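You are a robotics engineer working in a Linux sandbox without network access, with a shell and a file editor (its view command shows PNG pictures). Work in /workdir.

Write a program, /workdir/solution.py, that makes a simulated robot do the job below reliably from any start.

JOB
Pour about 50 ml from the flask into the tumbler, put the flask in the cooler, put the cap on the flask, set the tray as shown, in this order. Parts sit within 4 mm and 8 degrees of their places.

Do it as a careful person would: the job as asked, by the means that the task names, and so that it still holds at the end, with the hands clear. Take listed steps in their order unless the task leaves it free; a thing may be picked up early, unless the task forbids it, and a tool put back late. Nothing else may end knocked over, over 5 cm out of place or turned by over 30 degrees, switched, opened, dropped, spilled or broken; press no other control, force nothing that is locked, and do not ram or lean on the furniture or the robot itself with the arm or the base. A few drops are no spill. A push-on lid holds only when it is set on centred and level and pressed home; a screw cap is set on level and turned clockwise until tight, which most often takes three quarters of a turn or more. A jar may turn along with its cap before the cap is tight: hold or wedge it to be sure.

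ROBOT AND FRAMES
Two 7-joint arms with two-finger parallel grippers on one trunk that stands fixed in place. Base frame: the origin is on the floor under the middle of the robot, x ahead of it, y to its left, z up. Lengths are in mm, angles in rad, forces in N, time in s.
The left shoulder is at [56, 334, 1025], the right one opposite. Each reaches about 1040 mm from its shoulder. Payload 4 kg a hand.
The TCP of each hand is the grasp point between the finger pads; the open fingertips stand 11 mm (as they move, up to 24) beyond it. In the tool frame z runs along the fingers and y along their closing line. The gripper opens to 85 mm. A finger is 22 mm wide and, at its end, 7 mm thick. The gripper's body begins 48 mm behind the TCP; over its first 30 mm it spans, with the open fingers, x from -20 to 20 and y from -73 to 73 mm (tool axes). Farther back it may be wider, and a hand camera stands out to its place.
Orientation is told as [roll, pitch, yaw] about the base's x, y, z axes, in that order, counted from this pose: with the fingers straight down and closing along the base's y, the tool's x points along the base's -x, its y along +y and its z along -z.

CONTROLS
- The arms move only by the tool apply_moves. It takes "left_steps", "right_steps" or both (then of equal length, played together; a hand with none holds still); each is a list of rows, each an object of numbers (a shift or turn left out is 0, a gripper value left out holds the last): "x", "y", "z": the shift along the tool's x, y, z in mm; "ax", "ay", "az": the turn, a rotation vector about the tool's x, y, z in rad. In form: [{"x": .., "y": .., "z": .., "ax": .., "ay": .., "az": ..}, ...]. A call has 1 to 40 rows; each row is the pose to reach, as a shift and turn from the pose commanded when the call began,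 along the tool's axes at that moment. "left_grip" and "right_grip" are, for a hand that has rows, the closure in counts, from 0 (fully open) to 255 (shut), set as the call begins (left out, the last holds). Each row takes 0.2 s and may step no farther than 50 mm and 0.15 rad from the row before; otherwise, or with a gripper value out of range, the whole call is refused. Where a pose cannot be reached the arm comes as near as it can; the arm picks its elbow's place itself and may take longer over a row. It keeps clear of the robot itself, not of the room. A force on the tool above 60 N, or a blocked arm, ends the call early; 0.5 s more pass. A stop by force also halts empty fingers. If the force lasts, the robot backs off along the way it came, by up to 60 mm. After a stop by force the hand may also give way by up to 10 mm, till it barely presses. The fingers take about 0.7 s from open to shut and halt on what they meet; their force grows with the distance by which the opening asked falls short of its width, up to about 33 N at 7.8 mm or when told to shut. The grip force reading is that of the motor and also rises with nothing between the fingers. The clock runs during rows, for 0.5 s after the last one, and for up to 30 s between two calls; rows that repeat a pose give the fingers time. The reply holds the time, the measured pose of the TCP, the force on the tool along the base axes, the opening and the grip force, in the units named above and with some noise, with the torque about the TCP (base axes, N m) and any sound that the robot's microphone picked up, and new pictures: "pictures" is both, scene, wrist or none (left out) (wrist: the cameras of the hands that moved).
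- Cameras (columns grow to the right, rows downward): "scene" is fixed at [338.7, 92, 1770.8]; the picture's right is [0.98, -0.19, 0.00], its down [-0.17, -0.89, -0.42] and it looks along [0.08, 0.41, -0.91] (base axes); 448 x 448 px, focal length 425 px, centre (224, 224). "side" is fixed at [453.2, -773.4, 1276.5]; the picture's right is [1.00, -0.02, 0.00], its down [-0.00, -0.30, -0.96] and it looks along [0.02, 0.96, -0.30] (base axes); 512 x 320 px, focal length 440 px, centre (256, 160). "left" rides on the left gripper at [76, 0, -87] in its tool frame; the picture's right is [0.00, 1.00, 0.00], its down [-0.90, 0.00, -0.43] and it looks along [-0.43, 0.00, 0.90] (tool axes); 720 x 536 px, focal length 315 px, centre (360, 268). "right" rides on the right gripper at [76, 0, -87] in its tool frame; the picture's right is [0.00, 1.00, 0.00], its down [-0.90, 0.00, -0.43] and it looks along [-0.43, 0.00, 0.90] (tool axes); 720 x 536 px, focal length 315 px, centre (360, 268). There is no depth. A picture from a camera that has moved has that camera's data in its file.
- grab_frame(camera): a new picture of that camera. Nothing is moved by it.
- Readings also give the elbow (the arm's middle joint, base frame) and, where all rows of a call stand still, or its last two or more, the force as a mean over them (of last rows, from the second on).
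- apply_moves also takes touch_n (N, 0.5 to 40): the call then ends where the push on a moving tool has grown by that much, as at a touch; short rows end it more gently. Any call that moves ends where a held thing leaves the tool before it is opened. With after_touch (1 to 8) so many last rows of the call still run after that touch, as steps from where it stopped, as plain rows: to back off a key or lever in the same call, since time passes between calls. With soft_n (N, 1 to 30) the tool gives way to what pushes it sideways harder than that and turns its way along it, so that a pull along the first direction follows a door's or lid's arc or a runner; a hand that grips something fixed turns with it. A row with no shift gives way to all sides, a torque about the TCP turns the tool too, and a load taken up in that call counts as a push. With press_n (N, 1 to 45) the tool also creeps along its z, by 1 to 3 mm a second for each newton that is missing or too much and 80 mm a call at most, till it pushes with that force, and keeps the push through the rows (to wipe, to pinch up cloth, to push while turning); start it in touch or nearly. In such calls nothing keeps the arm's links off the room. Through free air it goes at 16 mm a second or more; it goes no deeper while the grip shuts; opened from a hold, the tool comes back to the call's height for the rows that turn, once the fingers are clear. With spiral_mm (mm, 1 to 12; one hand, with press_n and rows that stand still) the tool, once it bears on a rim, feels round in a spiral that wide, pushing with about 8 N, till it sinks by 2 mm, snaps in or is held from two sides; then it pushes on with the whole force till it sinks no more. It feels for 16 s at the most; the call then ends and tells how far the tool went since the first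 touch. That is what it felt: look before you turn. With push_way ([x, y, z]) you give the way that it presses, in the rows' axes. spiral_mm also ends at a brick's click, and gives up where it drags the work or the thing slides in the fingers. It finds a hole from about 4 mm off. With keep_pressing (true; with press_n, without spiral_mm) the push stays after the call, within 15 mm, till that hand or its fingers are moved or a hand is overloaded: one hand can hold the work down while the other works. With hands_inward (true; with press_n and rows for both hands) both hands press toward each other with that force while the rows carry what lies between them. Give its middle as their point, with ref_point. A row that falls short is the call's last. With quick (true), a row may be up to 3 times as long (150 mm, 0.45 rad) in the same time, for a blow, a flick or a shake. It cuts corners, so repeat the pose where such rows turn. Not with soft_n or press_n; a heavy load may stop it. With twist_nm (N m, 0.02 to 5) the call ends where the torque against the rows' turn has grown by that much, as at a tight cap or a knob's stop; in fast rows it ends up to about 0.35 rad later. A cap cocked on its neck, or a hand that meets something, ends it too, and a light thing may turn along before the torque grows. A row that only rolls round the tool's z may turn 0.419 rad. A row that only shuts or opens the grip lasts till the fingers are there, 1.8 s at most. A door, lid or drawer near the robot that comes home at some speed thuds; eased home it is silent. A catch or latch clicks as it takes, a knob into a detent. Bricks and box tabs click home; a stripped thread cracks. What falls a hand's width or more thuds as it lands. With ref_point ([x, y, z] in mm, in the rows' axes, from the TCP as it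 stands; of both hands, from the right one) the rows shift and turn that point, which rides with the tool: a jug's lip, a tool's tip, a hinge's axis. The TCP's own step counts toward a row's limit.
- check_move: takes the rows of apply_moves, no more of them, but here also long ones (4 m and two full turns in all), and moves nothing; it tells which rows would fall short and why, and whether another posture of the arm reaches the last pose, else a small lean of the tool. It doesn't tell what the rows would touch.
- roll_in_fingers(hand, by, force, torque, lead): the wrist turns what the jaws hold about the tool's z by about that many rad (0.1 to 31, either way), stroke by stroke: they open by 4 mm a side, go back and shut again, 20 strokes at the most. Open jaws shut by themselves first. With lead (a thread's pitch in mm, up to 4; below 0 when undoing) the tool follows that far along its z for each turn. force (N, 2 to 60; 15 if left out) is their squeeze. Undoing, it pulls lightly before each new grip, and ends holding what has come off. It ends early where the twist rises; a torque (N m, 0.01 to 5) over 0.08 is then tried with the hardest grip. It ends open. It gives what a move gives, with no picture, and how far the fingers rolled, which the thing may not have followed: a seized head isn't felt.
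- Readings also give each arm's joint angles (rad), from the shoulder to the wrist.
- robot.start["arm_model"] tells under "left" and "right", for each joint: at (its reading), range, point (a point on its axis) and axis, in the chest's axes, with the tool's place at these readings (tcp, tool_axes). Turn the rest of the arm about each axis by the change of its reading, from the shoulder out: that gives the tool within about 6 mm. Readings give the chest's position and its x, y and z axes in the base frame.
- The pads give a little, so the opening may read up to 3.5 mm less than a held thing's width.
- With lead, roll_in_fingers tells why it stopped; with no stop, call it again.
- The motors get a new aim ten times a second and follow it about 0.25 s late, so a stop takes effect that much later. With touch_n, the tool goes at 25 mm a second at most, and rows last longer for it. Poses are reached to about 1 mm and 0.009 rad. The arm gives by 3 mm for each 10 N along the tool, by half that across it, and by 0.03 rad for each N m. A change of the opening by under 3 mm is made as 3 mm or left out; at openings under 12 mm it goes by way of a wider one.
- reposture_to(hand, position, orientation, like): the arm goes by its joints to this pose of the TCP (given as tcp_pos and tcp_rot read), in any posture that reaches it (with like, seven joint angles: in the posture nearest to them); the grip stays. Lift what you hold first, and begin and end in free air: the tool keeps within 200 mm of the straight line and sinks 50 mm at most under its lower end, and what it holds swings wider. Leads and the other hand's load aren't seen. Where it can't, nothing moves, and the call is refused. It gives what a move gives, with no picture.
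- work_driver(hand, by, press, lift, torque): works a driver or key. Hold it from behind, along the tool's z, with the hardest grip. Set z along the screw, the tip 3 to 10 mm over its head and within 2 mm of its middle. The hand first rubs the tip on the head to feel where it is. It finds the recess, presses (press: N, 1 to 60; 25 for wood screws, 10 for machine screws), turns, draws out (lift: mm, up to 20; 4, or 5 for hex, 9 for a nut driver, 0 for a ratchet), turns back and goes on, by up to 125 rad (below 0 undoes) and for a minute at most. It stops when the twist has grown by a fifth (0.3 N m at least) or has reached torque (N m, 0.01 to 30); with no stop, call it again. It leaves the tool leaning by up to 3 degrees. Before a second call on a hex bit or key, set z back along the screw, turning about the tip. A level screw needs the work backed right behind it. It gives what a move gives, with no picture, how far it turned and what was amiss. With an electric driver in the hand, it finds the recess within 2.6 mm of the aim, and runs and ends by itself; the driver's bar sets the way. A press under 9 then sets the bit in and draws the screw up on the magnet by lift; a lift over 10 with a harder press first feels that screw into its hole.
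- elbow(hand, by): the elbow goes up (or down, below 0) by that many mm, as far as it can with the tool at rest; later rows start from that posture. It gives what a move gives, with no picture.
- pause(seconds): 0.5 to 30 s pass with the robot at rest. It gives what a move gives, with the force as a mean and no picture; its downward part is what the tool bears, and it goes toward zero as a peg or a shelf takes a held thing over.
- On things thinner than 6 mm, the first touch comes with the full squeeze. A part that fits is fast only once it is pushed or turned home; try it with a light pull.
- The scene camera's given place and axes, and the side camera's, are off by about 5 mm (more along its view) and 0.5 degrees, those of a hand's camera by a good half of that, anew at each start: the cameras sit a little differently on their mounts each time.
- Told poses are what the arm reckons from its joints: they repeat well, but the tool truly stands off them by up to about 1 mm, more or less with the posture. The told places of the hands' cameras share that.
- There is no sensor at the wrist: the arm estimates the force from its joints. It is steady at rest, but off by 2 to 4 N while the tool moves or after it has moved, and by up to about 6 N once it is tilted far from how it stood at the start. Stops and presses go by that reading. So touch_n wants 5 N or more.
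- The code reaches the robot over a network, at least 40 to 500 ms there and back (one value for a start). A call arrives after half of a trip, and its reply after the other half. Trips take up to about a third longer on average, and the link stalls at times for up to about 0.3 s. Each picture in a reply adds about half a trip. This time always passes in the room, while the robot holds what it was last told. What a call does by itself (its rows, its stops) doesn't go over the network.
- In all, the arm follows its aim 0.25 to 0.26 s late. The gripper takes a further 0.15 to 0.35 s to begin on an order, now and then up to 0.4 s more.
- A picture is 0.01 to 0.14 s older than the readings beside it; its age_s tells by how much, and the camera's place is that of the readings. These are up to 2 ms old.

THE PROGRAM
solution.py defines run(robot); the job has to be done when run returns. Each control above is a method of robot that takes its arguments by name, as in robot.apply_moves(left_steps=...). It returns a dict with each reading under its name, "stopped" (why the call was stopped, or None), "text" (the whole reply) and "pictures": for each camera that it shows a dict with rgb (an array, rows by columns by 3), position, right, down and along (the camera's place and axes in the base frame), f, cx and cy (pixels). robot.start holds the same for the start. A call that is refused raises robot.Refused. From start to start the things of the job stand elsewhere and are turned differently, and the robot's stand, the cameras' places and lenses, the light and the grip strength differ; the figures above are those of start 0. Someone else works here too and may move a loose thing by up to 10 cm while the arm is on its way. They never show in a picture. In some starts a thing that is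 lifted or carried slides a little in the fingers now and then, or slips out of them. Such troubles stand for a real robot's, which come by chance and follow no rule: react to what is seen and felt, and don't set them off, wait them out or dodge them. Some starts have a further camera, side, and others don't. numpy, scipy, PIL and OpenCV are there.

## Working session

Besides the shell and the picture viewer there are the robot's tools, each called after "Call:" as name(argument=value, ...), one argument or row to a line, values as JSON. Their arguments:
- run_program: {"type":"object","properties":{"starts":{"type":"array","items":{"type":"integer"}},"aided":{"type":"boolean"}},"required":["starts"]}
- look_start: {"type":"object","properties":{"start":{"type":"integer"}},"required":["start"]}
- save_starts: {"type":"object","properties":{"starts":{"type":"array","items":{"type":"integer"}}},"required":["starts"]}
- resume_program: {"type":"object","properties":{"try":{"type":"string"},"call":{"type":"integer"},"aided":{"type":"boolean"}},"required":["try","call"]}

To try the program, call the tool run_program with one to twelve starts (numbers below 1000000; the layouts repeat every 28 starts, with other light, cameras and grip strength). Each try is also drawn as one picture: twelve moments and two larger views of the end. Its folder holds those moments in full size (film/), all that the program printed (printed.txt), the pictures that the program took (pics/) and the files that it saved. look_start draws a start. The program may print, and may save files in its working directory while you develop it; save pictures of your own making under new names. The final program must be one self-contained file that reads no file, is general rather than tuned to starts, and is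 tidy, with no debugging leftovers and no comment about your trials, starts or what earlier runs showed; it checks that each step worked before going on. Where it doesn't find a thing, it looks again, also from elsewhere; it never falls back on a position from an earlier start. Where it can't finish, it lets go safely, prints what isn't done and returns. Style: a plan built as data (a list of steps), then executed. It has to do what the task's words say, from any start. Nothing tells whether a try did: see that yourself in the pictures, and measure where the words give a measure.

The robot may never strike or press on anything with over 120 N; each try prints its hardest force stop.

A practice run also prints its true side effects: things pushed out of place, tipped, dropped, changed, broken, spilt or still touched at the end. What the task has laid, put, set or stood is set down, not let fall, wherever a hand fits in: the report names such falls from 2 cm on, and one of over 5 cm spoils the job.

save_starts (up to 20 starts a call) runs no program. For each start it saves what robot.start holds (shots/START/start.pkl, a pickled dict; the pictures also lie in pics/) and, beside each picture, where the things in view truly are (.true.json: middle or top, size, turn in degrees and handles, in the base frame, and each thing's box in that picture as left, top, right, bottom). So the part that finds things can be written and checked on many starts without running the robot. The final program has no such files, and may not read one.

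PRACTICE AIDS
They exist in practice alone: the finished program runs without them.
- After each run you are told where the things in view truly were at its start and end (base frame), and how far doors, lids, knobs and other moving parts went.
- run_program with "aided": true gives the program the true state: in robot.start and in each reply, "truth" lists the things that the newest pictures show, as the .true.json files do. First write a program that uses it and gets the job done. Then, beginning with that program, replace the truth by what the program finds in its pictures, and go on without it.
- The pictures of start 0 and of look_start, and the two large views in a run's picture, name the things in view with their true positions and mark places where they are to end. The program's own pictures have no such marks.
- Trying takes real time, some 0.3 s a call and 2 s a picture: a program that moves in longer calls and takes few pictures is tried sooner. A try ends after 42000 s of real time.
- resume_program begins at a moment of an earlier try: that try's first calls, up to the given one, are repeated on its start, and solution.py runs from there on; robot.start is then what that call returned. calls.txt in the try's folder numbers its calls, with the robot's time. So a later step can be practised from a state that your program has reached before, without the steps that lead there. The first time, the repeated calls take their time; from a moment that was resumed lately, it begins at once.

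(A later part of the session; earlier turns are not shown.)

```bash
cd /workdir; cat src/f_scene.py
```

```text
# ---------------------------------------------------------------- keeping track of the things

# What stands on the table, the easiest to tell first.
LOOSE = ("block", "cup", "pot", "cap", "lid", "saucer", "saucer", "tumbler", "flask", "picks")
# What stands in the block, and where.
IN_BLOCK = (("handle", (-18, 0, 5)), ("stirrer", (22, -24, 5)), ("stirrer", (22, 24, 5)))


class Scene:
    """Where everything is, and the looking that keeps this true."""

    def __init__(self, robot):
        self.robot = robot
        state = dict(robot.start)
        self.arms = [Arm(robot, state, name) for name in ("left", "right")]
        self.workers = self.arms
        self.tray = self.table = self.leaflet = self.room = None
        self.loose, self.seated = [], {}
        self.level = self.juice = 0.0

    def things(self, *without):
        bodies = [self.tray, self.leaflet, *self.loose, *self.seated.values()]
        return [body for body in bodies if body and body not in without]

    def nearest(self, kind):
        """The loose thing of that kind that is nearest to the tray."""
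        if not any(body.kind == kind for body in self.loose):
            self.find(kind, [])
        return min((body for body in self.loose if body.kind == kind), key=lambda body: gap(body.pose, self.tray.pose))

    def obstacles(self, *without):
        return self.things(*without) + [self.room]

    def go(self, arm, goal, opening=None, then=()):
        """Take the hand, and what it holds, to the goal on a clear way, such that it can go on through `then`."""
        for other in self.arms:
            if other is not arm and gap(other.pose, other.home) > 20:
                self.rest(other)
        if arm.wound and not arm.held:
            self.rest(arm)
        self.travel(arm, goal, opening, then)

    def travel(self, arm, goal, opening=None, then=()):
        arm.lift_elbow()
        points = arm.bulk(max(arm.opening, opening or 0), arm.held)
        routes = arm.routes(goal, points, self.obstacles(), apply(self.tray.pose, (0, -150, 0)))
        legs = next((legs for legs in routes if arm.can_follow([*sum(legs, []), goal, *then])), None)
        if legs is None:
            arm.shunned += [goal, *then]
            raise Trouble("there is no clear way for the hand")
        pace = (30.0, 0.1, 2) if arm.held else (45.0, 0.13, 1)
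        reply = arm.follow(legs, *pace, opening=opening)
        if reply["stopped"] or stride(arm.pose, goal, 8, 0.04) > 1:
            raise Trouble(f"the hand did not arrive ({reply['stopped'] or 'out of reach'})")

    def rest(self, arm):
        """Take an empty hand out of the way without turning its wrist, then its joints back to mid-range."""
        swing = UP * (arm.bearing(arm.home) - arm.bearing(arm.aim))
        self.travel(arm, arm.within_reach(frame(arm.home[:3, 3], turned(arm.aim, swing, arm.shoulder)[:3, :3])))
        arm.unwind()

    def look(self, spot, distance, heading=None, arms=None, slant=0.2):
        """A picture of the spot from about that far."""
        choices = [(cost + gap(arm.pose, pose) / 1500, arm, pose)
                   for arm in arms or self.workers for cost, pose in arm.vantages(spot, distance, heading, slant)]
        for _, arm, pose in sorted(choices, key=lambda choice: choice[0]):
            if clearance([pose], arm.bulk(85), self.obstacles()) >= 14:
                self.go(arm, pose, 85.0)
                return arm.view()
        raise Trouble("there is no free place to look from")

    def spot_tray(self):
        """The tray, roughly: in the scene camera's pictures from before and after the arms go home, else from the hands."""
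        camera = Camera()
        views = [View(self.robot.start["pictures"]["scene"], camera)]
        for arm in sorted(self.arms, key=lambda arm: gap(arm.pose, arm.home)):
            arm.unwind()
        views.append(View(self.robot.grab_frame(camera="scene")["pictures"]["scene"], camera))
        for arm, inward in [(None, 0), *itertools.product(self.arms, (0.0, 0.7, 1.3))]:
            if arm:
                swing = -UP * inward * np.sign(arm.shoulder[1])
                lookout = arm.within_reach(turned(turned(arm.home, arm.home[:3, 1] * -0.5, arm.home[:3, 3] + UP * 310),
                                                  swing, arm.shoulder))
                arm.move(lookout, 40)
                views = [arm.view()]
                arm.move(arm.home, 40)
            learn_grey(views)
            merit, tray = max((search("tray", [view], upright(520, 0, TABLE), (330, 700), np.arange(36) * np.pi / 36)[0]
                               for view in views), key=lambda found: found[0])
            if merit > 0.42:
                facing_away = tray.pose[:2, 1] @ tray.pos[:2] > 0
                return tray if facing_away else tray.at(tray.pose @ upright(0, 0, 0, np.pi))
        raise Trouble("the tray is not to be seen")

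    def survey(self):
        """Find the tray, calibrate the hands' cameras on it, and find the rest."""
        self.tray = self.spot_tray()
        self.room = make("unexplored", self.tray.pose)
        reach = {arm: np.linalg.norm((arm.shoulder - self.tray.pos)[:2]) for arm in self.arms}
        self.workers = [arm for arm in self.arms if reach[arm] <= max(800, min(reach.values()))]
        views = []
        for arm in self.workers:
            own = np.arctan2(*(self.tray.pos - arm.shoulder)[1::-1])
            views += [self.look(self.tray.pos, 320, own + turn, [arm]) for turn in (1.3, 0, -1.3)]
            for side in (1, -1):
                middle = apply(self.tray.pose, (side * 300, 0, 0))
                if arm is min(self.workers, key=lambda worker: np.linalg.norm(worker.shoulder - middle)):
                    views += [self.look(apply(self.tray.pose, (side * 310, y, 0)), 360,
                                        yaw_of(self.tray.pose) + np.pi / 2 + side * turn, [arm])
                              for y, turn in ((-50, 0.6), (130, -0.6))]
        learn_grey(views, apply(self.tray.pose, [(side * x, y, 0) for side in (1, -1)
                                                 for x in range(180, 401, 20) for y in range(-120, 101, 20)]))
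        rough = search("tray", views, self.tray.pose, (40, 40), np.linspace(-0.09, 0.09, 13))[0][1]
        self.tray, backing = calibrate(rough, views)
        if backing < 0.6:
            raise Trouble("the tray does not look as it should")
        turns = np.linspace(-0.28, 0.28, 29)
        self.table = search("table", views, self.tray.pose @ upright(0, 50, 0), (90, 90), turns)[0][1]
        leaflet = search("leaflet", views, self.tray.pose @ upright(0, 140, 0), (130, 70), turns)[0][1]
        self.leaflet = fit(leaflet, views, (4, 4, 0, 0, 0, 0.03), [self.tray], reach=8.0)[0]
        for kind in LOOSE:
            self.find(kind, views)
        self.room = make("neighbours", self.table.pose)

    def recognise(self, kind, views, middle, half):
        """Enter the thing among the loose ones if the views show it."""
        found = candidates("juice" if kind == "flask" else kind, views, middle, half, self.things())
        if not found or found[0][1] < 0.33 or found[0][0] + 2 * found[0][1] < 1.35:
            return None
        body = found[0][2]
        if kind == "flask":
            self.level = body.pos[2] - TABLE
            body = filled_flask(raised(body.pose, -self.level), self.level)
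        self.loose.append(body)
        if kind == "block":
            for name, place in IN_BLOCK:
                part = make(name, body.pose @ upright(*place))
                self.loose.append(fit(part, best_views(part, views, [body]), (1, 1, 0, 0, 0, 0), [body])[0])
        return body

    def find(self, kind, views, near=None):
        """Search the views, then new ones from round the place given, then new ones of the whole table."""
        views = list(views)
        whole = self.table.pose, (445, 210)
        stations = [(apply(self.table.pose, (x, y, 0)), turn, whole) for turn in (0.7, -0.7)
                    for x, y in ((330, -110), (330, 110), (0, -150), (-330, -110), (-330, 110))]
        if near is not None:
            stations = [(near, turn, (upright(*near[:2], TABLE), (130, 130))) for turn in (0, 0.9, -0.9)] + stations
        body = self.recognise(kind, views, *whole) if views else None
        for spot, turn, region in stations:
            if body:
                return body
            views = views[-5:] + [self.look(spot, 330, yaw_of(self.table.pose) + np.pi / 2 + turn)]
            body = self.recognise(kind, views, *region)
        if not body:
            raise Trouble(f"the {kind} is not to be seen")
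        return body

    def refit_tray(self, view, *others):
        """Correct the tray's place, and that of all that sits on it, by a close picture."""
        tray, backing = fit(self.tray, [view], (1.5, 1.5, 0.5, 0, 0, 0.003), self.things(self.tray) + list(others), reach=2.5)
        if backing > 0.45:
            change = tray.pose @ inverse(self.tray.pose)
            for body in (self.tray, *self.seated.values()):
                body.pose = change @ body.pose
        return backing > 0.45

    def confirm(self, body, views, reach=4.0, least=0.38):
        """Correct a standing thing's place by close pictures; tells whether it is there."""
        turn = {"flask": 0.05, "handle": 0.02, "block": 0.02}.get(body.kind, 0)
        tilt = {"stirrer": 0.02, "handle": 0.01}.get(body.kind, 0)
        found, backing = fit(body, views, (2.5, 2.5, 0.4, tilt, tilt, turn), self.things(body),
                             pivot=body.pos, reach=reach)
        if backing > least:
            body.pose = found.pose
        return backing > least

    def find_again(self, body):
        """Look for a loose thing that is no longer where it was."""
        self.loose.remove(body)
        return self.find(body.kind, [], body.pos)
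```

```bash
cd /workdir; cat src/g_job.py
```

```text
# ---------------------------------------------------------------- handling the things

class Grip(NamedTuple):
    """How a kind of thing is held: its width, and how high above its foot the fingertips are."""
    width: float
    tip: float
    leans: tuple = (0.0, 0.2, 0.35, 0.5)
    rolls: tuple = (0.0,)
    faces: int = 0


GRIPS = {"flask": Grip(50.0, 56.5, (0.785, 0.65), faces=4), "cap": Grip(36.8, 4.0), "saucer": Grip(57.4, 7.0),
         "cup": Grip(53.5, 48.0), "tumbler": Grip(53.2, 48.0), "pot": Grip(57.0, 14.0), "lid": Grip(17.2, 15.0),
         "picks": Grip(27.0, 20.0), "stirrer": Grip(12.2, 87.0),
         "handle": Grip(20.6, 154.0, (0.0, 0.2, 0.35), (-0.3, 0.3), faces=2)}
# Where a thing is tried while it lands on its seat's rim, in units of the seat's play.
PROBES = [radius * np.array([np.cos(a), np.sin(a), 0]) for radius, count in ((0, 2), (1.1, 6), (0, 1), (2.2, 9), (0, 1))
          for a in np.arange(count) * 2 * np.pi / count]


def height_of(body):
    return body.skin()[:, 2].max()


def fits(kind, opening):
    """Whether shut fingers stand as far apart as they do on such a thing."""
    return abs(opening - GRIPS[kind].width + 1.5) < 4


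def headings(kind, pose):
    faces = GRIPS[kind].faces
    return yaw_of(pose) + np.pi / 2 + np.arange(faces or 24) * 2 * np.pi / (faces or 24)


def grasp_pose(kind, pose, heading, lean, roll):
    grip = GRIPS[kind]
    if kind == "handle":
        hand = hand_pose(apply(pose, (0, 0, 165)), heading, lean, roll)
        return hand @ frame((0, 0, 165 - grip.tip - fingertip(grip.width)))
    height = grip.tip + fingertip(grip.width) * np.cos(lean) + 11 * np.sin(lean)
    return hand_pose(apply(pose, (0, 0, height)), heading, lean)


def gripped(body, hand):
    """The body in the tool frame, once the pads have centred it and lie flat on it."""
    pose = body.pose
    if body.kind == "flask":
        pose = upright(*body.pos, heading_of(hand))
    elif body.kind == "handle":
        pose = turned(pose, UP * wrap(2 * (heading_of(hand) - np.pi / 2 - yaw_of(pose))) / 2, body.pos)
    pose = inverse(hand) @ pose
    pose[1, 3] -= apply(pose, (0, 0, GRIPS[body.kind].tip + 11))[1]
    return body.at(pose)


def seating_pose(held, place, heading):
    """The hand's pose, about that way round, that stands the held thing upright on the place."""
    yaw = heading - heading_of(inverse(held.pose))
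    faces = GRIPS[held.kind].faces
    if faces:
        yaw = yaw_of(place) + np.round((yaw - yaw_of(place)) * faces / (2 * np.pi)) * 2 * np.pi / faces
    return upright(*place[:3, 3], yaw) @ inverse(held.pose)


def hidden_share(points, pose, bodies):
    """How much of the points the bodies hide from the hand's camera."""
    return np.any([body.hides(points, apply(pose, CAMERA), 2.0) for body in bodies], axis=0).mean()


class Handler(Scene):
    """Picking up, setting down and pressing home."""

    def ranked(self, arm, options, points, obstacles, sights):
        """Yield the options, each a list of poses, as (cost, poses): those with least strain, crowding and hiding first."""
        waiting = sorted(((max(map(arm.strain, poses)) + 0.1 * abs(arm.twist(poses[0])), poses) for poses in options),
                         key=lambda option: option[0])
        costed = []
        for effort, poses in [option for option in waiting if option[0] < 1.2] + [(99.0, None)]:
            costed.sort(key=lambda option: option[0])
            while costed and costed[0][0] <= effort:
                yield costed.pop(0)
            if poses:
                cost = effort + crowding(poses, points, obstacles)
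                if cost < np.inf:
                    costed.append((cost + 2 * sum(hidden_share(sights, pose, obstacles) for pose in poses[:2]), poses))

    def cheapest(self, *arguments):
        return next(self.ranked(*arguments), (np.inf, None))

    def plan_seating(self, arm, held, step, *without):
        place = self.place(step)
        poses = (seating_pose(held, place, heading) for heading in headings(held.kind, place))
        return self.cheapest(arm, [[raised(pose, step.rim + 5), pose, raised(pose, step.rim + 35)] for pose in poses],
                             arm.bulk(GRIPS[held.kind].width + 8), self.obstacles(*without),
                             apply(raised(place, step.rim + 3), held.skin(20.0)))

    def plan_grasp(self, body, later_cost):
        """The arm, its grasp and the pose above it that suit both the taking and what follows best."""
        grip, best = GRIPS[body.kind], (np.inf, None, None)
        rise = height_of(body) - grip.tip + 14
        for lean, roll, arm in itertools.product(grip.leans, grip.rolls, self.workers):
            cost = 1.2 * abs(lean - grip.leans[0])
            if cost < best[0]:
                poses = (grasp_pose(body.kind, body.pose, heading, lean, roll) for heading in headings(body.kind, body.pose))
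                taking, poses = self.cheapest(arm, [[pose, raised(pose, rise), raised(pose, rise / 2)] for pose in poses],
                                              arm.bulk(grip.width + 12), self.obstacles(body),
                                              apply(body.pose, body.skin(20.0)))
                cost += taking
            if cost < best[0]:
                best = min(best, (cost + later_cost(arm, gripped(body, poses[0])), arm, poses), key=lambda option: option[0])
        if best[1] is None:
            raise Trouble(f"no hand can get at the {body.kind}")
        return best[1], *best[2][:2]

    def check_hold(self, arm):
        if not fits(arm.held.kind, arm.opening):
            raise Trouble(f"the {arm.held.kind} is not in the fingers")

    def watch(self, arm):
        """A picture, and by it where the held thing sits in the fingers now: as it was taken, or slid and turned."""
        self.check_hold(arm)
        view = arm.view()
        if arm.held.kind != "flask":
            hand = view.hand.pose
            body = arm.held.at(hand @ arm.taken)
            pinch = apply(body.pose, (0, 0, (GRIPS[body.kind].tip + height_of(body)) / 2))
            axes = upright(0, 0, 0, heading_of(hand))[:3, :3]
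            steady, slid = (fit(body, [view], sigma, (), axes, pinch, reach) for sigma, reach in (
                ((0.6, 0.4, 0.3, 0.006, 0.012, 0.006), 2.0), ((1.5, 0.5, 4, 0.012, 0.08, 0.012), 9.0)))
            if slid[1] > max(0.35, steady[1] + 0.08):
                arm.taken = arm.held.pose = inverse(hand) @ slid[0].pose
            elif steady[1] > 0.3:
                arm.held.pose = inverse(hand) @ steady[0].pose
        return view

    def take(self, kind, later_cost):
        """Pick up the loose thing of that kind that is nearest to the tray; gives the arm."""
        for attempt in range(5):
            body, least = self.nearest(kind), 0.38 - 0.05 * attempt
            arm, grasp, above = self.plan_grasp(body, functools.partial(later_cost, body))
            planned = body.pose
            self.go(arm, above, GRIPS[kind].width + 12, [grasp])
            if not self.confirm(body, [arm.view()], 8.0, least):
                self.find_again(body)
            elif gap(planned, body.pose) < 4:
                grasp = body.pose @ inverse(planned) @ grasp
                arm.move(raised(grasp, above[2, 3] - grasp[2, 3]))
                if arm.move(grasp, 5.0, touch_n=8) and self.close_on(arm, body, least):
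                    return arm
                arm.rise(above[2, 3] - arm.aim[2, 3])
        raise Trouble(f"the {kind} could not be grasped")

    def close_on(self, arm, body, least):
        """Grip the thing if it is still between the fingers, and lift it clear."""
        expected, width = body.pose, GRIPS[body.kind].width
        if body.kind != "flask" and not (self.confirm(body, [arm.view()], least=least) and gap(expected, body.pose) < 3):
            return False
        held = gripped(body, arm.pose)
        arm.grip(0.0)
        if not fits(body.kind, arm.opening):
            arm.grip(width + 12)
            return False
        self.loose.remove(body)
        arm.held, arm.taken = held, held.pose
        low = clearance([raised(body.pose, 18)], body.skin(), self.things()) > 8
        arm.rise(18 if low else 45, 8.0)
        self.watch(arm)
        return True

    def place(self, step):
        base = self.seated[step.on] if step.on else self.tray
        return upright(*apply(base.pose, step.at), yaw_of(base.pose))

    def standing_off(self, arm, step):
        """How far the held thing's foot is above its place."""
        return apply(arm.pose, arm.held.pos)[2] - self.place(step)[2, 3]

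    def seat(self, arm, step):
        """Lower the held thing into its seat; where it lands on the rim, look again and try a little aside."""
        poses = self.plan_seating(arm, arm.held, step)[1]
        if poses is None:
            raise Trouble(f"the {step.kind} cannot be brought to its place")
        heading = heading_of(poses[0])

        def over(height, aside=(0, 0, 0)):
            return raised(seating_pose(arm.held, shifted(self.place(step), aside), heading), height)

        def sight():
            view = self.watch(arm)
            self.refit_tray(view, arm.held.at(view.hand.pose @ arm.held.pose))

        self.go(arm, over(step.rim + 13), then=[over(0)])
        sight()
        arm.move(over(step.rim + 5), 5.0)
        highest = step.rim
        for probe in PROBES:
            sight()
            arm.move(over(step.rim + 3, probe * step.play), 5.0)
            arm.heard = ""
            arm.move(over(-1.5, probe * step.play), 1.5, touch_n=6)
            if step.proud + 2 < self.standing_off(arm, step) < highest - 4:
                arm.move(over(-12.0, probe * step.play), 1.5, touch_n=11)
            self.watch(arm)
            height = self.standing_off(arm, step)
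            highest = max(highest, height)
            if height < highest - step.rim + min(step.proud + 3, (step.proud + step.rim) / 2):
                return
            arm.rise(step.rim + 4 - height, 5.0)
        raise Trouble(f"the {step.kind} does not go into its seat")

    def release(self, arm):
        """Let go and rise clear; gives the thing as it was left."""
        body, grip = arm.held.at(arm.pose @ arm.held.pose), GRIPS[arm.held.kind]
        arm.held = None
        arm.grip(grip.width + 8)
        arm.rise(height_of(body) - grip.tip + 14)
        return body.at(upright(*body.pos, yaw_of(body.pose)))

    def holder(self):
        return next((arm for arm in self.arms if arm.held), None)

    def put(self, step):
        arm = self.holder() or self.take(step.kind, lambda body, arm, held: self.plan_seating(arm, held, step, body)[0])
        self.seat(arm, step)
        body = self.seated[step.name] = self.release(arm)
        body.pose[2, 3] = self.place(step)[2, 3] + step.proud
        if step.proud:
            self.press(arm, step)
        view = arm.view()
        self.refit_tray(view)
        if not self.confirm(body, [view], least=0.3) or np.linalg.norm((body.pos - self.place(step)[:3, 3])[:2]) > 3.3:
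            self.loose.append(self.seated.pop(step.name))
            raise Trouble(f"the {step.kind} does not sit in its place")

    def press(self, arm, step):
        """Press the thing down with the shut fingers, harder each time, till it has been heard to snap."""
        body = self.seated[step.name]
        top = apply(body.pose, (0, 0, height_of(body)))
        options = [[hand_pose(top + UP * (height + fingertip(0)), heading, 0.0) for height in (0, 12)]
                   for heading in heading_of(arm.pose) + np.arange(24) * np.pi / 12]
        poses = self.cheapest(arm, options, arm.bulk(0), self.obstacles(body), top[None])[1]
        if poses is None:
            raise Trouble(f"the {step.kind} cannot be pressed")
        arm.grip(0.0)
        self.go(arm, poses[1], then=poses[:1])
        arm.move(raised(poses[0], -6), 2.0, touch_n=6)
        for force in (15, 25, 35, 45):
            arm.play([arm.aim] * 8, press_n=force)
            if "snap" in arm.heard:
                break
        print('pressed', force, repr(arm.heard), round(arm.pose[2, 3] - poses[0][2, 3] + step.proud, 1))
        arm.rise(force + 15, 10.0)
        arm.grip(60.0)
        body.pose[2, 3] = self.place(step)[2, 3]

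    def recover(self):
        """After a trouble: note a thing that has left the fingers, and bring the hands clear."""
        for arm in self.arms:
            if arm.held and not fits(arm.held.kind, arm.opening):
                lost, arm.held = arm.held, None
                arm.rise(60)
                self.find(lost.kind, [], np.array([*arm.pose[:2, 3], TABLE]))
```

```bash
cd /workdir; cat src/h_pour.py src/z_plan.py; cat t_dbg.py t_run.py
```

```text
# ---------------------------------------------------------------- pouring

LIP = np.array([12.5, 0.0, 138.0])
RIM = 68.0
FLASK_INSIDE = [Prism(3, 90, 7.5, half=(16, 16)), Prism(90, 116, 25, 12.5), Prism(116, 138, 12.5)]
TUMBLER_INSIDE = Prism(8, RIM, 21.35, 25.07)
LOOKING = 0.25
TILTS = (LOOKING, 0.55, 0.9, 1.1, 1.3, 1.5, 1.68)


@functools.cache
def flask_cells():
    """Points that fill the flask, one for each 8 cubic millimetres."""
    grid = np.mgrid[-23.5:24:1, -23:24:2, 4:138:4].reshape(3, -1).T
    return grid[np.min([part.distance(grid) for part in FLASK_INSIDE], axis=0) <= 0]


def brimming_tilt(ml):
    """The tilt at which that much juice reaches the flask's lip."""
    tilts = np.linspace(1.8, 0.9, 46)
    kept = [((LIP - flask_cells()) @ (-np.sin(tilt), 0, np.cos(tilt)) > 0).sum() * 0.008 for tilt in tilts]
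    return np.interp(ml, kept, tilts)


def head_for(ml):
    """How many ml must stand above the lip for that many to run over it, as over a weir, in one dip."""
    return 7.8 + (ml + np.sqrt(ml ** 2 + 110 * ml)) / 2


def juice_in(tumbler, view):
    """The ml in the tumbler, from the height at which the edge of the juice shows through its mouth."""
    levels = np.arange(TUMBLER_INSIDE.z0, 56, 0.5)
    contrast = []
    for level in levels:
        edge, inner, outer = (apply(tumbler.pose, TUMBLER_INSIDE.ring(level, inset)) for inset in (0, 0.6, -0.6))
        mouth = edge + (view.eye - edge) * (RIM - level) / (view.eye[2] - edge[:, 2:])
        seen = np.linalg.norm((mouth - tumbler.pos)[:, :2], axis=1) < 23
        change = (view.sample(view.tones, view.project(outer)[None]) - view.sample(view.tones, view.project(inner)[None]))[0]
        contrast.append(np.tanh(change[seen, 0] - change[seen, 1]).sum() / (seen.sum() + 4))
    level = levels[np.argmax(contrast)]
    print('tumbler level', level, 'contrast %.2f' % max(contrast))
    area = np.pi * TUMBLER_INSIDE.radius((level + levels[0]) / 2) ** 2
    return area * (level - levels[0]) / 1000 if max(contrast) > 0.15 else 0.0


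def pouring_pose(held, tumbler, heading, floor, tilt):
    """The hand's pose that tilts the flask toward the tumbler.

    Near upright the flask is high and well back, where the camera looks into the tumbler. Then its lip
    comes over the tumbler, as low as it can while its foot stays `floor` above the table.
    """
    floor = np.interp(tilt, (LOOKING, 1.1), (85, floor))
    height = max(RIM + 9, floor + LIP[2] * np.cos(tilt) + (25 - LIP[0]) * np.sin(tilt))
    back = np.interp(tilt, (LOOKING, 0.9), (95, 9))
    lip = upright(*tumbler.pos, heading) @ frame((-back, 0, height), (0, tilt, 0))
    return lip @ frame(-LIP) @ inverse(held.pose)


class Job(Handler):
    """The handling, and the pouring."""

    def plan_pouring(self, arm, held, *without):
        """The cost of the best way to pour, and its poses at TILTS."""
        tumbler = self.nearest("tumbler")
        options = [[pouring_pose(held, tumbler, heading, floor, tilt) for tilt in TILTS]
                   for heading in np.arange(24) * np.pi / 12 for floor in (22, 45)]
        return self.cheapest(arm, options, arm.bulk(50, held), self.obstacles(*without), tumbler.pos[None] + UP * RIM)

    def gauge_flask(self):
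        """Measure from two sides how high the juice stands in the flask; gives its ml."""
        for _ in range(3):
            flask = self.nearest("flask")
            arm = min(self.workers, key=lambda arm: np.linalg.norm(arm.shoulder - flask.pos))
            own = np.arctan2(*(flask.pos - arm.shoulder)[1::-1])
            views = [self.look(flask.pos + UP * 60, 250, own + turn, [arm], 1.0) for turn in (0.9, -0.9)]
            juice, backing = fit(make("juice", raised(flask.pose, self.level)), views, (5, 5, 8, 0, 0, 0.08),
                                 self.things(flask), reach=10.0)
            print('level', self.level, juice.pos - flask.pos, backing)
            if backing > 0.33:
                self.level = juice.pos[2] - TABLE
                self.loose[self.loose.index(flask)] = filled_flask(raised(juice.pose, -self.level), self.level)
                return 2.16 * (self.level - FLASK_INSIDE[0].z0)
            self.find_again(flask)
        raise Trouble("the juice in the flask is not to be seen")

    def aim_flask(self, arm):
        """Bring the flask to where the tumbler is seen; gives the hand's pose for each tilt, and the ml in the tumbler."""
        for _ in range(4):
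            tumbler = self.nearest("tumbler")
            planned, poses = tumbler.pose, self.plan_pouring(arm, arm.held)[1]
            if poses is None:
                raise Trouble("there is no room to pour")
            self.go(arm, poses[0], then=poses[1:])
            view = self.watch(arm)
            if not self.confirm(tumbler, [view], 8.0):
                self.find_again(tumbler)
            elif gap(planned, tumbler.pose) < 5:
                floor = round(apply(poses[3] @ arm.held.pose, (25, 0, 0))[2] - TABLE)
                heading = heading_of(poses[0] @ arm.held.pose @ frame(rot=(np.pi, 0, 0)))
                return functools.partial(pouring_pose, arm.held, tumbler, heading, floor), juice_in(tumbler, view)
        raise Trouble("the tumbler is not to be seen")

    def dip(self, arm, pose_at, brimming, steepest):
        """Tilt the flask past the brim, hold it for two seconds, and raise it briskly."""
        ready = min(1.3, brimming - 0.1)
        reply = arm.follow([[pose_at(tilt) for tilt in np.linspace(LOOKING, ready, 14)[1:]]], 15.0, 0.06)
        if not reply["stopped"] and stride(arm.pose, pose_at(ready), 4, 0.03) < 1:
            tilts = [*np.linspace(ready, steepest, 11)[1:], *[steepest] * 10, *np.linspace(steepest, 1.0, 10)[1:]]
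            arm.play([pose_at(tilt) for tilt in tilts])
            ready = 1.0
        self.check_hold(arm)
        arm.follow([[pose_at(tilt) for tilt in np.linspace(ready, LOOKING, 10)[1:]]], 15.0, 0.06)

    def pour(self, step):
        """Pour in dips, each a little short of what is still wanted, and measure the tumbler after each."""
        arm = self.holder()
        if not arm:
            self.juice = self.gauge_flask()
            arm = self.take("flask", lambda body, arm, held: self.plan_seating(arm, held, step.then, body)[0]
                            + self.plan_pouring(arm, held, body)[0])
        pose_at, poured = self.aim_flask(arm)
        for _ in range(5):
            print('poured %.1f of %.1f' % (poured, self.juice))
            if poured > step.ml - 5:
                if poured > step.ml + 12:
                    print(f"{step.name}: {poured:.0f} ml have gone in")
                return
            kept = self.juice - head_for(step.ml - 1.5 - poured)
            self.dip(arm, pose_at, brimming_tilt(self.juice), brimming_tilt(kept))
            before, (pose_at, poured) = poured, self.aim_flask(arm)
            gone = max(0.0, poured - before)
            self.juice = min(self.juice + 10, kept + head_for(gone)) - gone
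        raise Trouble(f"only {poured:.0f} ml have gone in")


# ---------------------------------------------------------------- the plan

class Put(NamedTuple):
    """A thing goes to `at` on the tray or on an earlier step's thing, past a rim that high, with that much play.

    One that stands `proud` of its place when set in is then pressed home.
    """
    name: str
    kind: str
    on: str
    at: tuple
    rim: float
    play: float
    proud: float = 0.0


class Pour(NamedTuple):
    """That many ml go from the flask into the tumbler; the flask stays in the hand for the step `then`."""
    name: str
    ml: float
    then: Put


COOLING = Put("flask in the cooler", "flask", "", (*SEATS["cooler"], FLOOR), 32, 2.5)
PLAN = [
    Pour("juice into the tumbler", 50.0, COOLING),
    COOLING,
    Put("cap on the flask", "cap", "flask in the cooler", (0, 0, 124.6), 14, 0.7, 3.5),
    Put("far saucer", "saucer", "", (*SEATS["far saucer"], FLOOR), 5, 1.1),
    Put("near saucer", "saucer", "", (*SEATS["near saucer"], FLOOR), 5, 1.1),
    Put("cup on the far saucer", "cup", "far saucer", (0, 0, 12), 4, 2.0),
    Put("tumbler on the near saucer", "tumbler", "near saucer", (0, 0, 12), 4, 2.0),
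    Put("plum pot", "pot", "", (*SEATS["pot"], FLOOR), 5, 1.2),
    Put("lid on the pot", "lid", "plum pot", (0, 0, 31.0), 5.5, 0.7, 3.0),
    Put("toothpick pot", "picks", "", (*SEATS["picks"], FLOOR), 12, 0.8),
    Put("far stirrer", "stirrer", "", (*SEATS["far tube"], FLOOR), 28, 0.7),
    Put("near stirrer", "stirrer", "", (*SEATS["near tube"], FLOOR), 28, 0.7),
    Put("handle", "handle", "", (0, 0, FLOOR), 18, 0.7, 3.5),
]
ACTIONS = {Pour: Job.pour, Put: Job.put}
ATTEMPTS = 5


def carry_out(job, step):
    """Do a step, starting it over from the state that a trouble has left."""
    for attempt in range(ATTEMPTS):
        try:
            return ACTIONS[type(step)](job, step)
        except Trouble as trouble:
            if attempt == ATTEMPTS - 1:
                raise
            print(f"{step.name}: {trouble}; trying again")
            job.recover()


def run(robot):
    job, left = Job(robot), list(PLAN)
    try:
        job.survey()
        while left:
            carry_out(job, left[0])
            del left[0]
    except Trouble as trouble:
        print(f"Stopped: {trouble}. Not done: {', '.join(step.name for step in left)}.")
    for arm in job.arms:
        if not arm.held and gap(arm.pose, arm.home) > 20:
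            job.rest(arm)

import pickle,sys,traceback,time
np.set_printoptions(precision=1,suppress=True,linewidth=200)
LOG=[]; VIEWS=[]; JOB=[None]
_call=Arm.call
def call(self,control,**a):
    r=_call(self,control,**a)
    extra={k:v for k,v in r.items() if not k.startswith(('left','right','chest')) and k not in('text','pictures','truth','time_s') and v}
    tail=[l for l in r['text'].split('\n') if not l.startswith(('left','right','chest','time_s','truth'))]
    LOG.append(dict(n=len(LOG),arm=self.name,control=control,opt={k:v for k,v in a.items() if 'steps' not in k},rows=len(a.get(self.name+'_steps',())),t=r.get('time_s'),pose=self.pose,open=self.opening,force=self.state[self.name+'_wrist_force'],q=self.joints,extra=extra,tail=tail,truth=r.get('truth'),by=[f.name for f in traceback.extract_stack()[-6:-1]]))
    return r
Arm.call=call
_view=Arm.view
def view(self):
    v=_view(self); j=JOB[0]
    VIEWS.append(dict(n=len(LOG)-1,png=cv2.imencode('.png',v.rgb)[1],told=v.told.copy(),f=v.f,centre=v.centre,side=self.name,hand=v.hand.pose,open=self.opening,mount=self.camera.mount,grey=self.camera.grey,level=j.level,
      things=[(b.kind,b.pose.copy()) for b in j.things()],held=self.held and (self.held.kind,self.held.pose.copy()),by=[f.name for f in traceback.extract_stack()[-4:-1]]))
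    v.n=len(VIEWS)-1
    return v
Arm.view=view
_fit=fit; FITS=[]
def fit(body,views,sigma,*a,**k):
    b,s=_fit(body,views,sigma,*a,**k)
    FITS.append(dict(kind=body.kind,views=[getattr(v,'n',-1) for v in views],before=body.pose.copy(),after=b.pose.copy(),s=s,sigma=sigma,by=traceback.extract_stack()[-2].name))
    return b,s
def save(): pickle.dump(dict(log=LOG,views=VIEWS,fits=FITS),open('dbg.pkl','wb'))
_run=run
_init=Job.__init__
def __init__(self,robot): _init(self,robot); JOB[0]=self
Job.__init__=__init__
_co=carry_out
def carry_out(job,step):
    n=len(LOG); _co(job,step); OUT.append('%s %d'%(step.name[:9],len(LOG)-n)+(' %.1f'%np.linalg.norm((job.seated[step.name].pos-job.place(step)[:3,3])[:2]) if step.name in job.seated else ''))
OUT=[]
def run(robot):
    try: _run(robot)
    finally: save(); print(' | '.join(OUT))
```

```bash
cd /workdir; cat fake.py; cat truth.py; python3 truth.py | head -80; cat lg.py; cat ed.py; cat an.py
```

```text
"""planner-only dry run on all layouts"""
import sys,time,pickle
import dev
from dev import *
import truth
class R:
    class Refused(Exception): pass
    def __init__(s,n):
        s.start=pickle.load(open(f'shots/{n}/start.pkl','rb')); s.P={h:tool_pose(s.start,h) for h in('left','right')}; s.w={h:85. for h in s.P}; s.rows=0; s.job=None; s.low=99
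    def rep(s):
        o={'stopped':None,'text':'','heard':'snap'}
        for h,P in s.P.items():
            o[h+'_tcp_pos']=P[:3,3].copy(); o[h+'_tcp_rot']=Rotation.from_matrix(P[:3,:3]@np.diag([-1.,1,-1])).as_euler('xyz'); o[h+'_grip_width']=s.w[h]; o[h+'_joint angles']=[0,1,0,1,0,1,0]; o[h+'_elbow']=[0,0,2000]
        return o
    def apply_moves(s,**k):
        for h in s.P:
            if h+'_steps' in k:
                r=k[h+'_steps']; s.rows+=len(r); assert len(r)<=40; last=np.eye(4)
                for x in r:
                    T=frame([x[c] for c in 'xyz'],[x['a'+c] for c in 'xyz'])
                    if stride(last,T,50,.15)>1: raise s.Refused('step')
                    last=T
                s.P[h]=s.P[h]@T
                if h+'_grip' in k: s.w[h]=85.7-.337*k[h+'_grip'] if k[h+'_grip']<250 else s.want
        return s.rep()
    def check_move(s,**k): return s.rep()
    def reposture_to(s,hand,position,orientation,like):
        s.P[hand]=tool_pose({hand+'_tcp_pos':position,hand+'_tcp_rot':orientation},hand); return s.rep()
def setup(n):
    r=R(n); j=Job(r); T=truth.things(n); B=truebodies(T); seen=[]
    for b in B:
        if not any(o.kind==b.kind and gap(o.pose,b.pose)<8 for o in seen): seen.append(b)
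    j.tray=[b for b in seen if b.kind=='tray'][0]; j.loose=[b for b in seen if b.kind not in('tray','block')]
    h=[b for b in j.loose if b.kind=='handle'][0]; st=[b for b in j.loose if b.kind=='stirrer'][0]
    if unapply(h.pose,st.pos)[0]<0: h.pose=h.pose@upright(0,0,0,np.pi)
    j.loose.append(make('block',h.pose@upright(18,0,-5)))
    j.table=make('table',j.tray.pose@upright(0,45,0)); j.room=make('neighbours',j.table.pose); j.leaflet=make('leaflet',j.tray.pose@upright(0,122,0))
    for t in T:
        if t['name']=='leaflet' and abs(unapply(j.tray.pose,t['centre'])[0])<300: j.leaflet=make('leaflet',upright(*t['centre'][:2],740,np.radians(t['yaw']))@upright(0,-96,0))
    if not any(b.kind=='cap' for b in j.loose):
        c=[make('cap',j.tray.pose@upright(x,y,0)) for x in range(190,400,20) for y in range(-130,120,20)]
        j.loose.append(max(c,key=lambda b:min(70,min(gap(b.pose,o.pose) for o in j.loose))))
    reach={a:np.linalg.norm((a.shoulder-j.tray.pos)[:2]) for a in j.arms}; j.workers=[a for a in j.arms if reach[a]<=max(800,min(reach.values()))]
    j.level=65
    for a in j.arms: r.P[a.name]=a.home; a.state.update(r.rep()); a.aim=a.pose
    return r,j
Arm.view=lambda s: type('V',(),dict(hand=Body('h',[],s.pose)))
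Job.confirm=lambda *a,**k: True
Job.refit_tray=lambda *a,**k: True
Job.watch=lambda s,arm: arm.view()
_co=Job.close_on
def close_on(s,arm,body,least): s.robot.want=GRIPS[body.kind].width-1; s.note=f"{arm.name[0]}{np.degrees(np.arccos(-arm.pose[2,2])):.0f}"; r=_co(s,arm,body,least); s.robot.want=0; return r
Job.close_on=close_on
_ch=Job.cheapest
def cheapest(s,*a):
    r=_ch(s,*a); s.cost=r[0]; return r
Job.cheapest=cheapest
_pg=Job.plan_grasp
def gauge(s):
    fl=s.nearest('flask'); arm=min(s.workers,key=lambda a:np.linalg.norm(a.shoulder-fl.pos)); own=np.arctan2(*(fl.pos-arm.shoulder)[1::-1])
    for t in(.9,-.9): s.look(fl.pos+UP*60,250,own+t,[arm],1.)
    return 135.
Job.gauge_flask=gauge
dev.print=lambda *a,**k: LINES.append(a[0]) if 'trying' in str(a[0]) else None
for n in map(int,sys.argv[1:]) if __name__=='__main__' else ():
    r,j=setup(n); t=time.time(); o=[]; LINES=[]; q=iter([0,50]*9); dev.juice_in=lambda *a: next(q)
    for s in PLAN:
        try: carry_out(j,s); o.append(f'{j.note}:{j.cost:.1f}')
        except Trouble as e: o.append(f'FAIL {s.name}: {e}'); break
    print(n,f'{time.time()-t:.0f}s {r.rows}rows',' '.join(o),LINES or '',flush=True)
import json,glob,numpy as np
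from mont import ld
def things(s):
    T={}
    for f in glob.glob(f'shots/{s}/pics/*.true.json'):
        for t in json.load(open(f))['things']:
            p=t.get('centre',t.get('top'))
            if p is None: continue
            T[(t['name'],tuple(p))]=t
    return [T[k] for k in sorted(T)]
if __name__=='__main__':
  names=['flask','tumbler','cap','smoked plum pot','wooden pot lid','toothpick pot','blue tea cup','wooden saucer','drink stirrer','carrying handle','leaflet']
  for s in range(28):
    d=ld(s); T=things(s)
    tr=[t for t in T if t['name']=='bamboo drinks tray'][0]
    a=np.radians(tr['yaw']);R=np.array([[np.cos(a),-np.sin(a)],[np.sin(a),np.cos(a)]]);c=np.array(tr['centre'][:2])
    o=f"{s} {'S' if 'side' in d['pictures'] else '-'} tray{c.astype(int).tolist()} {tr['yaw']:.0f} z{tr['foot_top_z'][0]:.0f} "
    for n in names:
        for t in T:
            if t['name']==n:
                p=R.T@(np.array(t['centre'][:2])-c)
                o+=f" {n.split()[-1][:4] if 'pot' not in n else n[:4]}({p[0]:.0f},{p[1]:.0f})"
                if n in('carrying handle','leaflet'): o+=f"@{(t['yaw']-tr['yaw']+180)%360-180:.0f}"
    print(o)
0 S tray[483, 486] -47 z740  flas(231,-128) tumb(308,-42) cap(133,-132) smok(223,-28) wood(275,196) toot(370,5) cup(-285,213) sauc(-228,-108) sauc(-239,-15) stir(-324,-66) stir(-325,-18) hand(-364,-43)@2
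1 S tray[458, -474] -137 z740  flas(286,202) tumb(222,-71) smok(201,52) wood(371,156) toot(341,42) cup(-321,197) sauc(-208,57) sauc(-421,-52) stir(-304,-59) stir(-308,-12) hand(-345,-39)@4 leaf(-23,226)@0
2 S tray[421, 479] -49 z740  flas(322,15) tumb(380,114) cap(274,-72) smok(202,4) wood(255,182) toot(190,107) cup(-217,106) sauc(-224,-86) sauc(-217,16) stir(-353,76) stir(-342,123) hand(-387,107)@-12 leaf(-25,260)@4
3 S tray[647, -86] -81 z740  flas(381,-91) tumb(199,-97) smok(295,-52) wood(360,119) toot(206,20) cup(-240,270) sauc(-222,-25) sauc(-208,60) stir(-291,41) stir(-286,89) hand(-328,70)@-7
4 S tray[665, -54] -80 z740  flas(317,-148) tumb(190,-138) cap(381,-179) smok(268,-28) wood(344,133) toot(384,-27) cup(-280,210) sauc(-232,-37) sauc(-195,101) stir(-322,-6) stir(-321,41) hand(-361,18)@-1
5 S tray[570, -95] -90 z740  flas(360,-114) tumb(263,-64) cap(143,-138) smok(271,21) wood(374,25) toot(-33,-125) cup(-206,53) sauc(-127,-155) sauc(-207,-36) stir(-329,-12) stir(-333,36) hand(-371,9)@5
6 S tray[670, -45] -90 z740  flas(293,-114) tumb(201,-42) smok(210,43) wood(338,150) toot(343,-44) cup(-289,207) sauc(-208,-48) sauc(-387,114) stir(-306,-61) stir(-307,-13) hand(-347,-38)@1
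7 S tray[661, -35] -90 z740  flas(317,62) tumb(410,-59) cap(222,-80) smok(408,60) wood(201,24) toot(312,-18) cup(-292,142) sauc(-209,-102) sauc(-214,11) stir(-333,-40) stir(-329,8) hand(-371,-12)@-5
8 S tray[479, -484] -135 z740  flas(377,-134) tumb(-1,-144) smok(231,-13) wood(374,-5) toot(197,-124) cup(-217,40) sauc(-203,-71) sauc(-419,-59) stir(-297,-25) stir(-296,22) hand(-337,-1)@0 leaf(-13,221)@1
9 S tray[523, -427] -137 z740  flas(324,109) tumb(256,-67) cap(121,-132) smok(214,12) wood(389,-30) toot(62,-149) cup(-410,42) sauc(-202,-105) sauc(-207,44) stir(-284,-19) stir(-285,29) hand(-325,5)@0 leaf(-50,215)@3
10 S tray[620, -45] -90 z740  flas(275,-93) tumb(196,-87) cap(408,-127) smok(220,-7) wood(335,162) toot(353,-63) cup(-331,169) sauc(-145,-143) sauc(-202,-41) stir(-315,-44) stir(-315,4) hand(-355,-20)@0
11 S tray[484, -480] -134 z740  flas(252,32) tumb(196,-108) smok(286,-166) wood(380,73) toot(312,16) cup(-302,103) sauc(-204,-41) sauc(-198,56) stir(-304,-84) stir(-295,-37) hand(-338,-53)@-11
12 S tray[648, -35] -84 z740  flas(422,-14) tumb(308,169) smok(215,20) wood(294,-89) toot(220,-81) cup(-229,148) sauc(-206,9) sauc(-299,196) stir(-282,-17) stir(-274,31) hand(-318,13)@-10
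13 S tray[633, -30] -93 z740  flas(239,-57) tumb(361,-80) smok(362,32) wood(202,53) toot(295,43) cup(-400,-4) sauc(-200,35) sauc(-300,136) stir(-271,-107) stir(-271,-59) hand(-311,-83)@1
14 S tray[575, -158] -89 z740  flas(298,-95) tumb(189,-78) smok(383,169) wood(203,112) toot(303,138) cup(-197,-5) sauc(-205,-98) sauc(-432,-36) stir(-304,-28) stir(-305,20) hand(-344,-5)@2
15 S tray[679, -49] -90 z740  flas(338,-99) tumb(206,-102) smok(205,50) wood(314,-6) toot(353,103) cup(-323,115) sauc(-221,-108) sauc(-214,42) stir(-314,-57) stir(-321,-10) hand(-357,-40)@9
16 S tray[456, 473] -46 z740  flas(296,201) tumb(189,43) smok(245,-70) wood(392,-87) toot(279,53) cup(-219,41) sauc(-210,-62) sauc(-326,185) stir(-293,-45) stir(-292,3) hand(-333,-20)@-2
17 S tray[610, -91] -100 z740  flas(406,-63) tumb(343,37) cap(189,97) smok(249,200) wood(306,120) toot(255,-48) cup(-324,145) sauc(-207,-97) sauc(-213,16) stir(-306,-94) stir(-324,-49) hand(-352,-86)@22
18 S tray[668, -82] -88 z740  flas(310,59) tumb(243,-42) smok(408,50) wood(210,50) toot(371,148) cup(-239,196) sauc(-242,-110) sauc(-408,-14) stir(-236,13) stir(-238,60) hand(-277,35)@3
19 S tray[490, -467] -133 z740  flas(245,-84) tumb(-57,-138) smok(132,-150) wood(207,15) toot(349,61) cup(-192,82) sauc(-212,-98) sauc(-397,-24) stir(-264,70) stir(-268,118) hand(-305,90)@5 leaf(20,217)@-2
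20 S tray[631, -96] -90 z740  flas(220,-98) tumb(386,57) cap(403,-56) smok(201,17) wood(295,177) toot(-101,-130) cup(-310,173) sauc(-235,-122) sauc(-227,2) stir(-343,-66) stir(-335,-19) hand(-378,-36)@-10 leaf(-3,211)@-1
21 S tray[622, -104] -93 z740  flas(291,22) tumb(212,-8) smok(287,-89) wood(333,118) toot(66,-135) cup(-315,146) sauc(-194,-109) sauc(-237,-8) stir(-327,-37) stir(-328,11) hand(-368,-15)@2
22 S tray[578, -93] -83 z740  flas(201,-56) tumb(402,98) smok(360,-81) wood(335,170) toot(250,46) cup(-229,319) sauc(-209,79) sauc(-386,189) stir(-292,49) stir(-286,97) hand(-329,78)@-7
23 S tray[619, -126] -89 z740  flas(219,-36) tumb(282,46) cap(360,-51) smok(343,193) wood(380,47) toot(292,-31) cup(-243,232) sauc(-406,-42) sauc(-202,-34) stir(-284,17) stir(-278,64) hand(-320,46)@-7
24 S tray[478, -462] -126 z740  flas(321,-181) tumb(325,137) cap(233,-116) smok(226,-27) wood(342,0) toot(409,-137) cup(-207,239) sauc(-260,-49) sauc(-206,69) stir(-329,18) stir(-331,66) hand(-369,41)@3 leaf(77,225)@-10
25 S tray[610, -86] -93 z740  flas(314,-71) tumb(220,-31) cap(431,-62) smok(387,59) wood(223,57) toot(344,160) cup(-270,182) sauc(-222,-91) sauc(-206,15) stir(-293,-60) stir(-298,-13) hand(-335,-42)@6 leaf(35,221)@5
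26 S tray[627, -47] -96 z740  flas(303,-92) tumb(211,-90) smok(222,70) wood(367,1) toot(253,234) cup(-418,-25) sauc(-215,-26) sauc(-316,129) stir(-292,-117) stir(-297,-69) hand(-335,-98)@6
27 S tray[620, -95] -90 z740  flas(335,-103) tumb(226,-133) smok(233,-40) wood(391,32) toot(268,172) cup(-292,192) sauc(-245,-66) sauc(-233,57) stir(-332,-32) stir(-336,16) hand(-374,-11)@5 leaf(0,224)@0
from dev import *
import sys
np.set_printoptions(precision=1)
class Dbg:
    def __init__(s,r):
        s.r=r; d=L(f'runs/{r}/dbg.pkl'); s.log,s.views,s.fits=d['log'],d['views'],d['fits']
    def view(s,i):
        e=s.views[i]; c=Camera(); c.mount=e['mount']; c.grey=e['grey']; T=e['told']
        v=View(dict(rgb=cv2.imdecode(e['png'],1),position=T[:3,3],right=T[:3,0],down=T[:3,1],along=T[:3,2],f=e['f'],cx=e['centre'][0]+.5,cy=e['centre'][1]+.5),c,Body('hand',hand_parts(round(e['open'],1)),e['hand']))
        v.things=[s.body(k,p,e) for k,p in e['things']]; v.held=e['held'] and s.body(e['held'][0],e['hand']@e['held'][1],e); return v
    def body(s,k,p,e): return filled_flask(p,e['level']) if k=='flask' else make(k,p)
    def show(s,a,b):
        for e in s.log[a:b]:
            by=[x for x in e['by'] if x not in('play','follow','call','view','<module>')][-2:]
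            o=f"{e['n']} {e['arm'][0]} {'/'.join(by)} "
            if e['control']=='grab_frame':
                i=[k for k,v in enumerate(s.views) if v['n']==e['n']]; o+=f'view{i}'
                for f in s.fits:
                    if f['views']==i: d=inverse(f['before'])@f['after']; o+=f" {f['kind']} {f['s']:.2f} {f['after'][:3,3]-f['before'][:3,3]} {np.degrees(np.linalg.norm(rotvec_of(d))):.1f}d"
            else: o+=f"{e['control'] if e['control']!='apply_moves' else ''} {e['opt'] or ''} {e['pose'][:3,3]} w{e['open']} F{e['force']} {e['extra'] or ''}"
            print(o)
    def pics(s,idx,cols=3,sc=.9,crop=None,over=True):
        ims=[]
        for i in idx:
            v=s.view(i); F=[f for f in s.fits if f['views']==[i]]
            B=[s.body(f['kind'],f['after'],s.views[i]) for f in F if f['kind']!='tray'][-1:] if over else []
            im=overlay(v,B,[t for t in v.things if not B or gap(t.pose,B[0].pose)>9],sc=sc,crop=crop,flip=True); cv2.putText(im,str(i),(5,20),0,.7,(255,255,0),2); ims.append(im)
        grid(ims,cols)
if __name__=='__main__':
    D=Dbg(sys.argv[1]); a=list(map(int,sys.argv[2:]))
    for x,y in zip(a[::2],a[1::2]): D.show(x,y)
def sub(f,a,b,n=1):
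    f='/workdir/src/'+f if '/' not in f and f[1]=='_' and f[0] in 'abcdefghiz' else f
    s=open(f).read(); assert s.count(a)>=1,(f,a); open(f,'w').write(s.replace(a,b,n))
def between(f,a,b,new):
    f='/workdir/src/'+f
    s=open(f).read(); i=s.index(a); j=s.index(b,i) if b else len(s); open(f,'w').write(s[:i]+new+s[j:])
from lg import *
TN={v:k for k,v in NAMES.items()}
def held_err(D,verbose=True):
    """true middle minus estimated middle of the held thing, in the tool frame"""
    rows=[]; last=None
    for i,e in enumerate(D.views):
        if not e['held']: last=None; continue
        k,P=e['held']; T=[t for t in D.log[e['n']]['truth'] or [] if t['name']==TN[k]]
        if not T: continue
        H=e['hand']; t=min(T,key=lambda t:np.linalg.norm(t['centre']-H[:3,3])); h=make(k,np.eye(4)).skin()[:,2].max()
        est=apply(P,(0,0,h/2)); tr=unapply(H,t['centre'])
        if last is None: first=tr; last=k; rows.append([k,[]])
        rows[-1][1].append((i,tr-first,tr-est,t.get('tilt'),np.degrees(tilt_of(H@P))))
    return rows
if __name__=='__main__':
  for r in sys.argv[1:]:
    D=Dbg(r); print(r)
    for k,R in held_err(D):
        m=np.array([x[1] for x in R]); e=np.array([x[2] for x in R])
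        print(f' {k:8s} v{R[0][0]}-{R[-1][0]} moved',m[np.abs(m).sum(1).argmax()],'err first',e[0],'worst',e[np.abs(e).sum(1).argmax()],'tilt',[x[3] for x in R][:6],np.array([x[4] for x in R][:6]))
```

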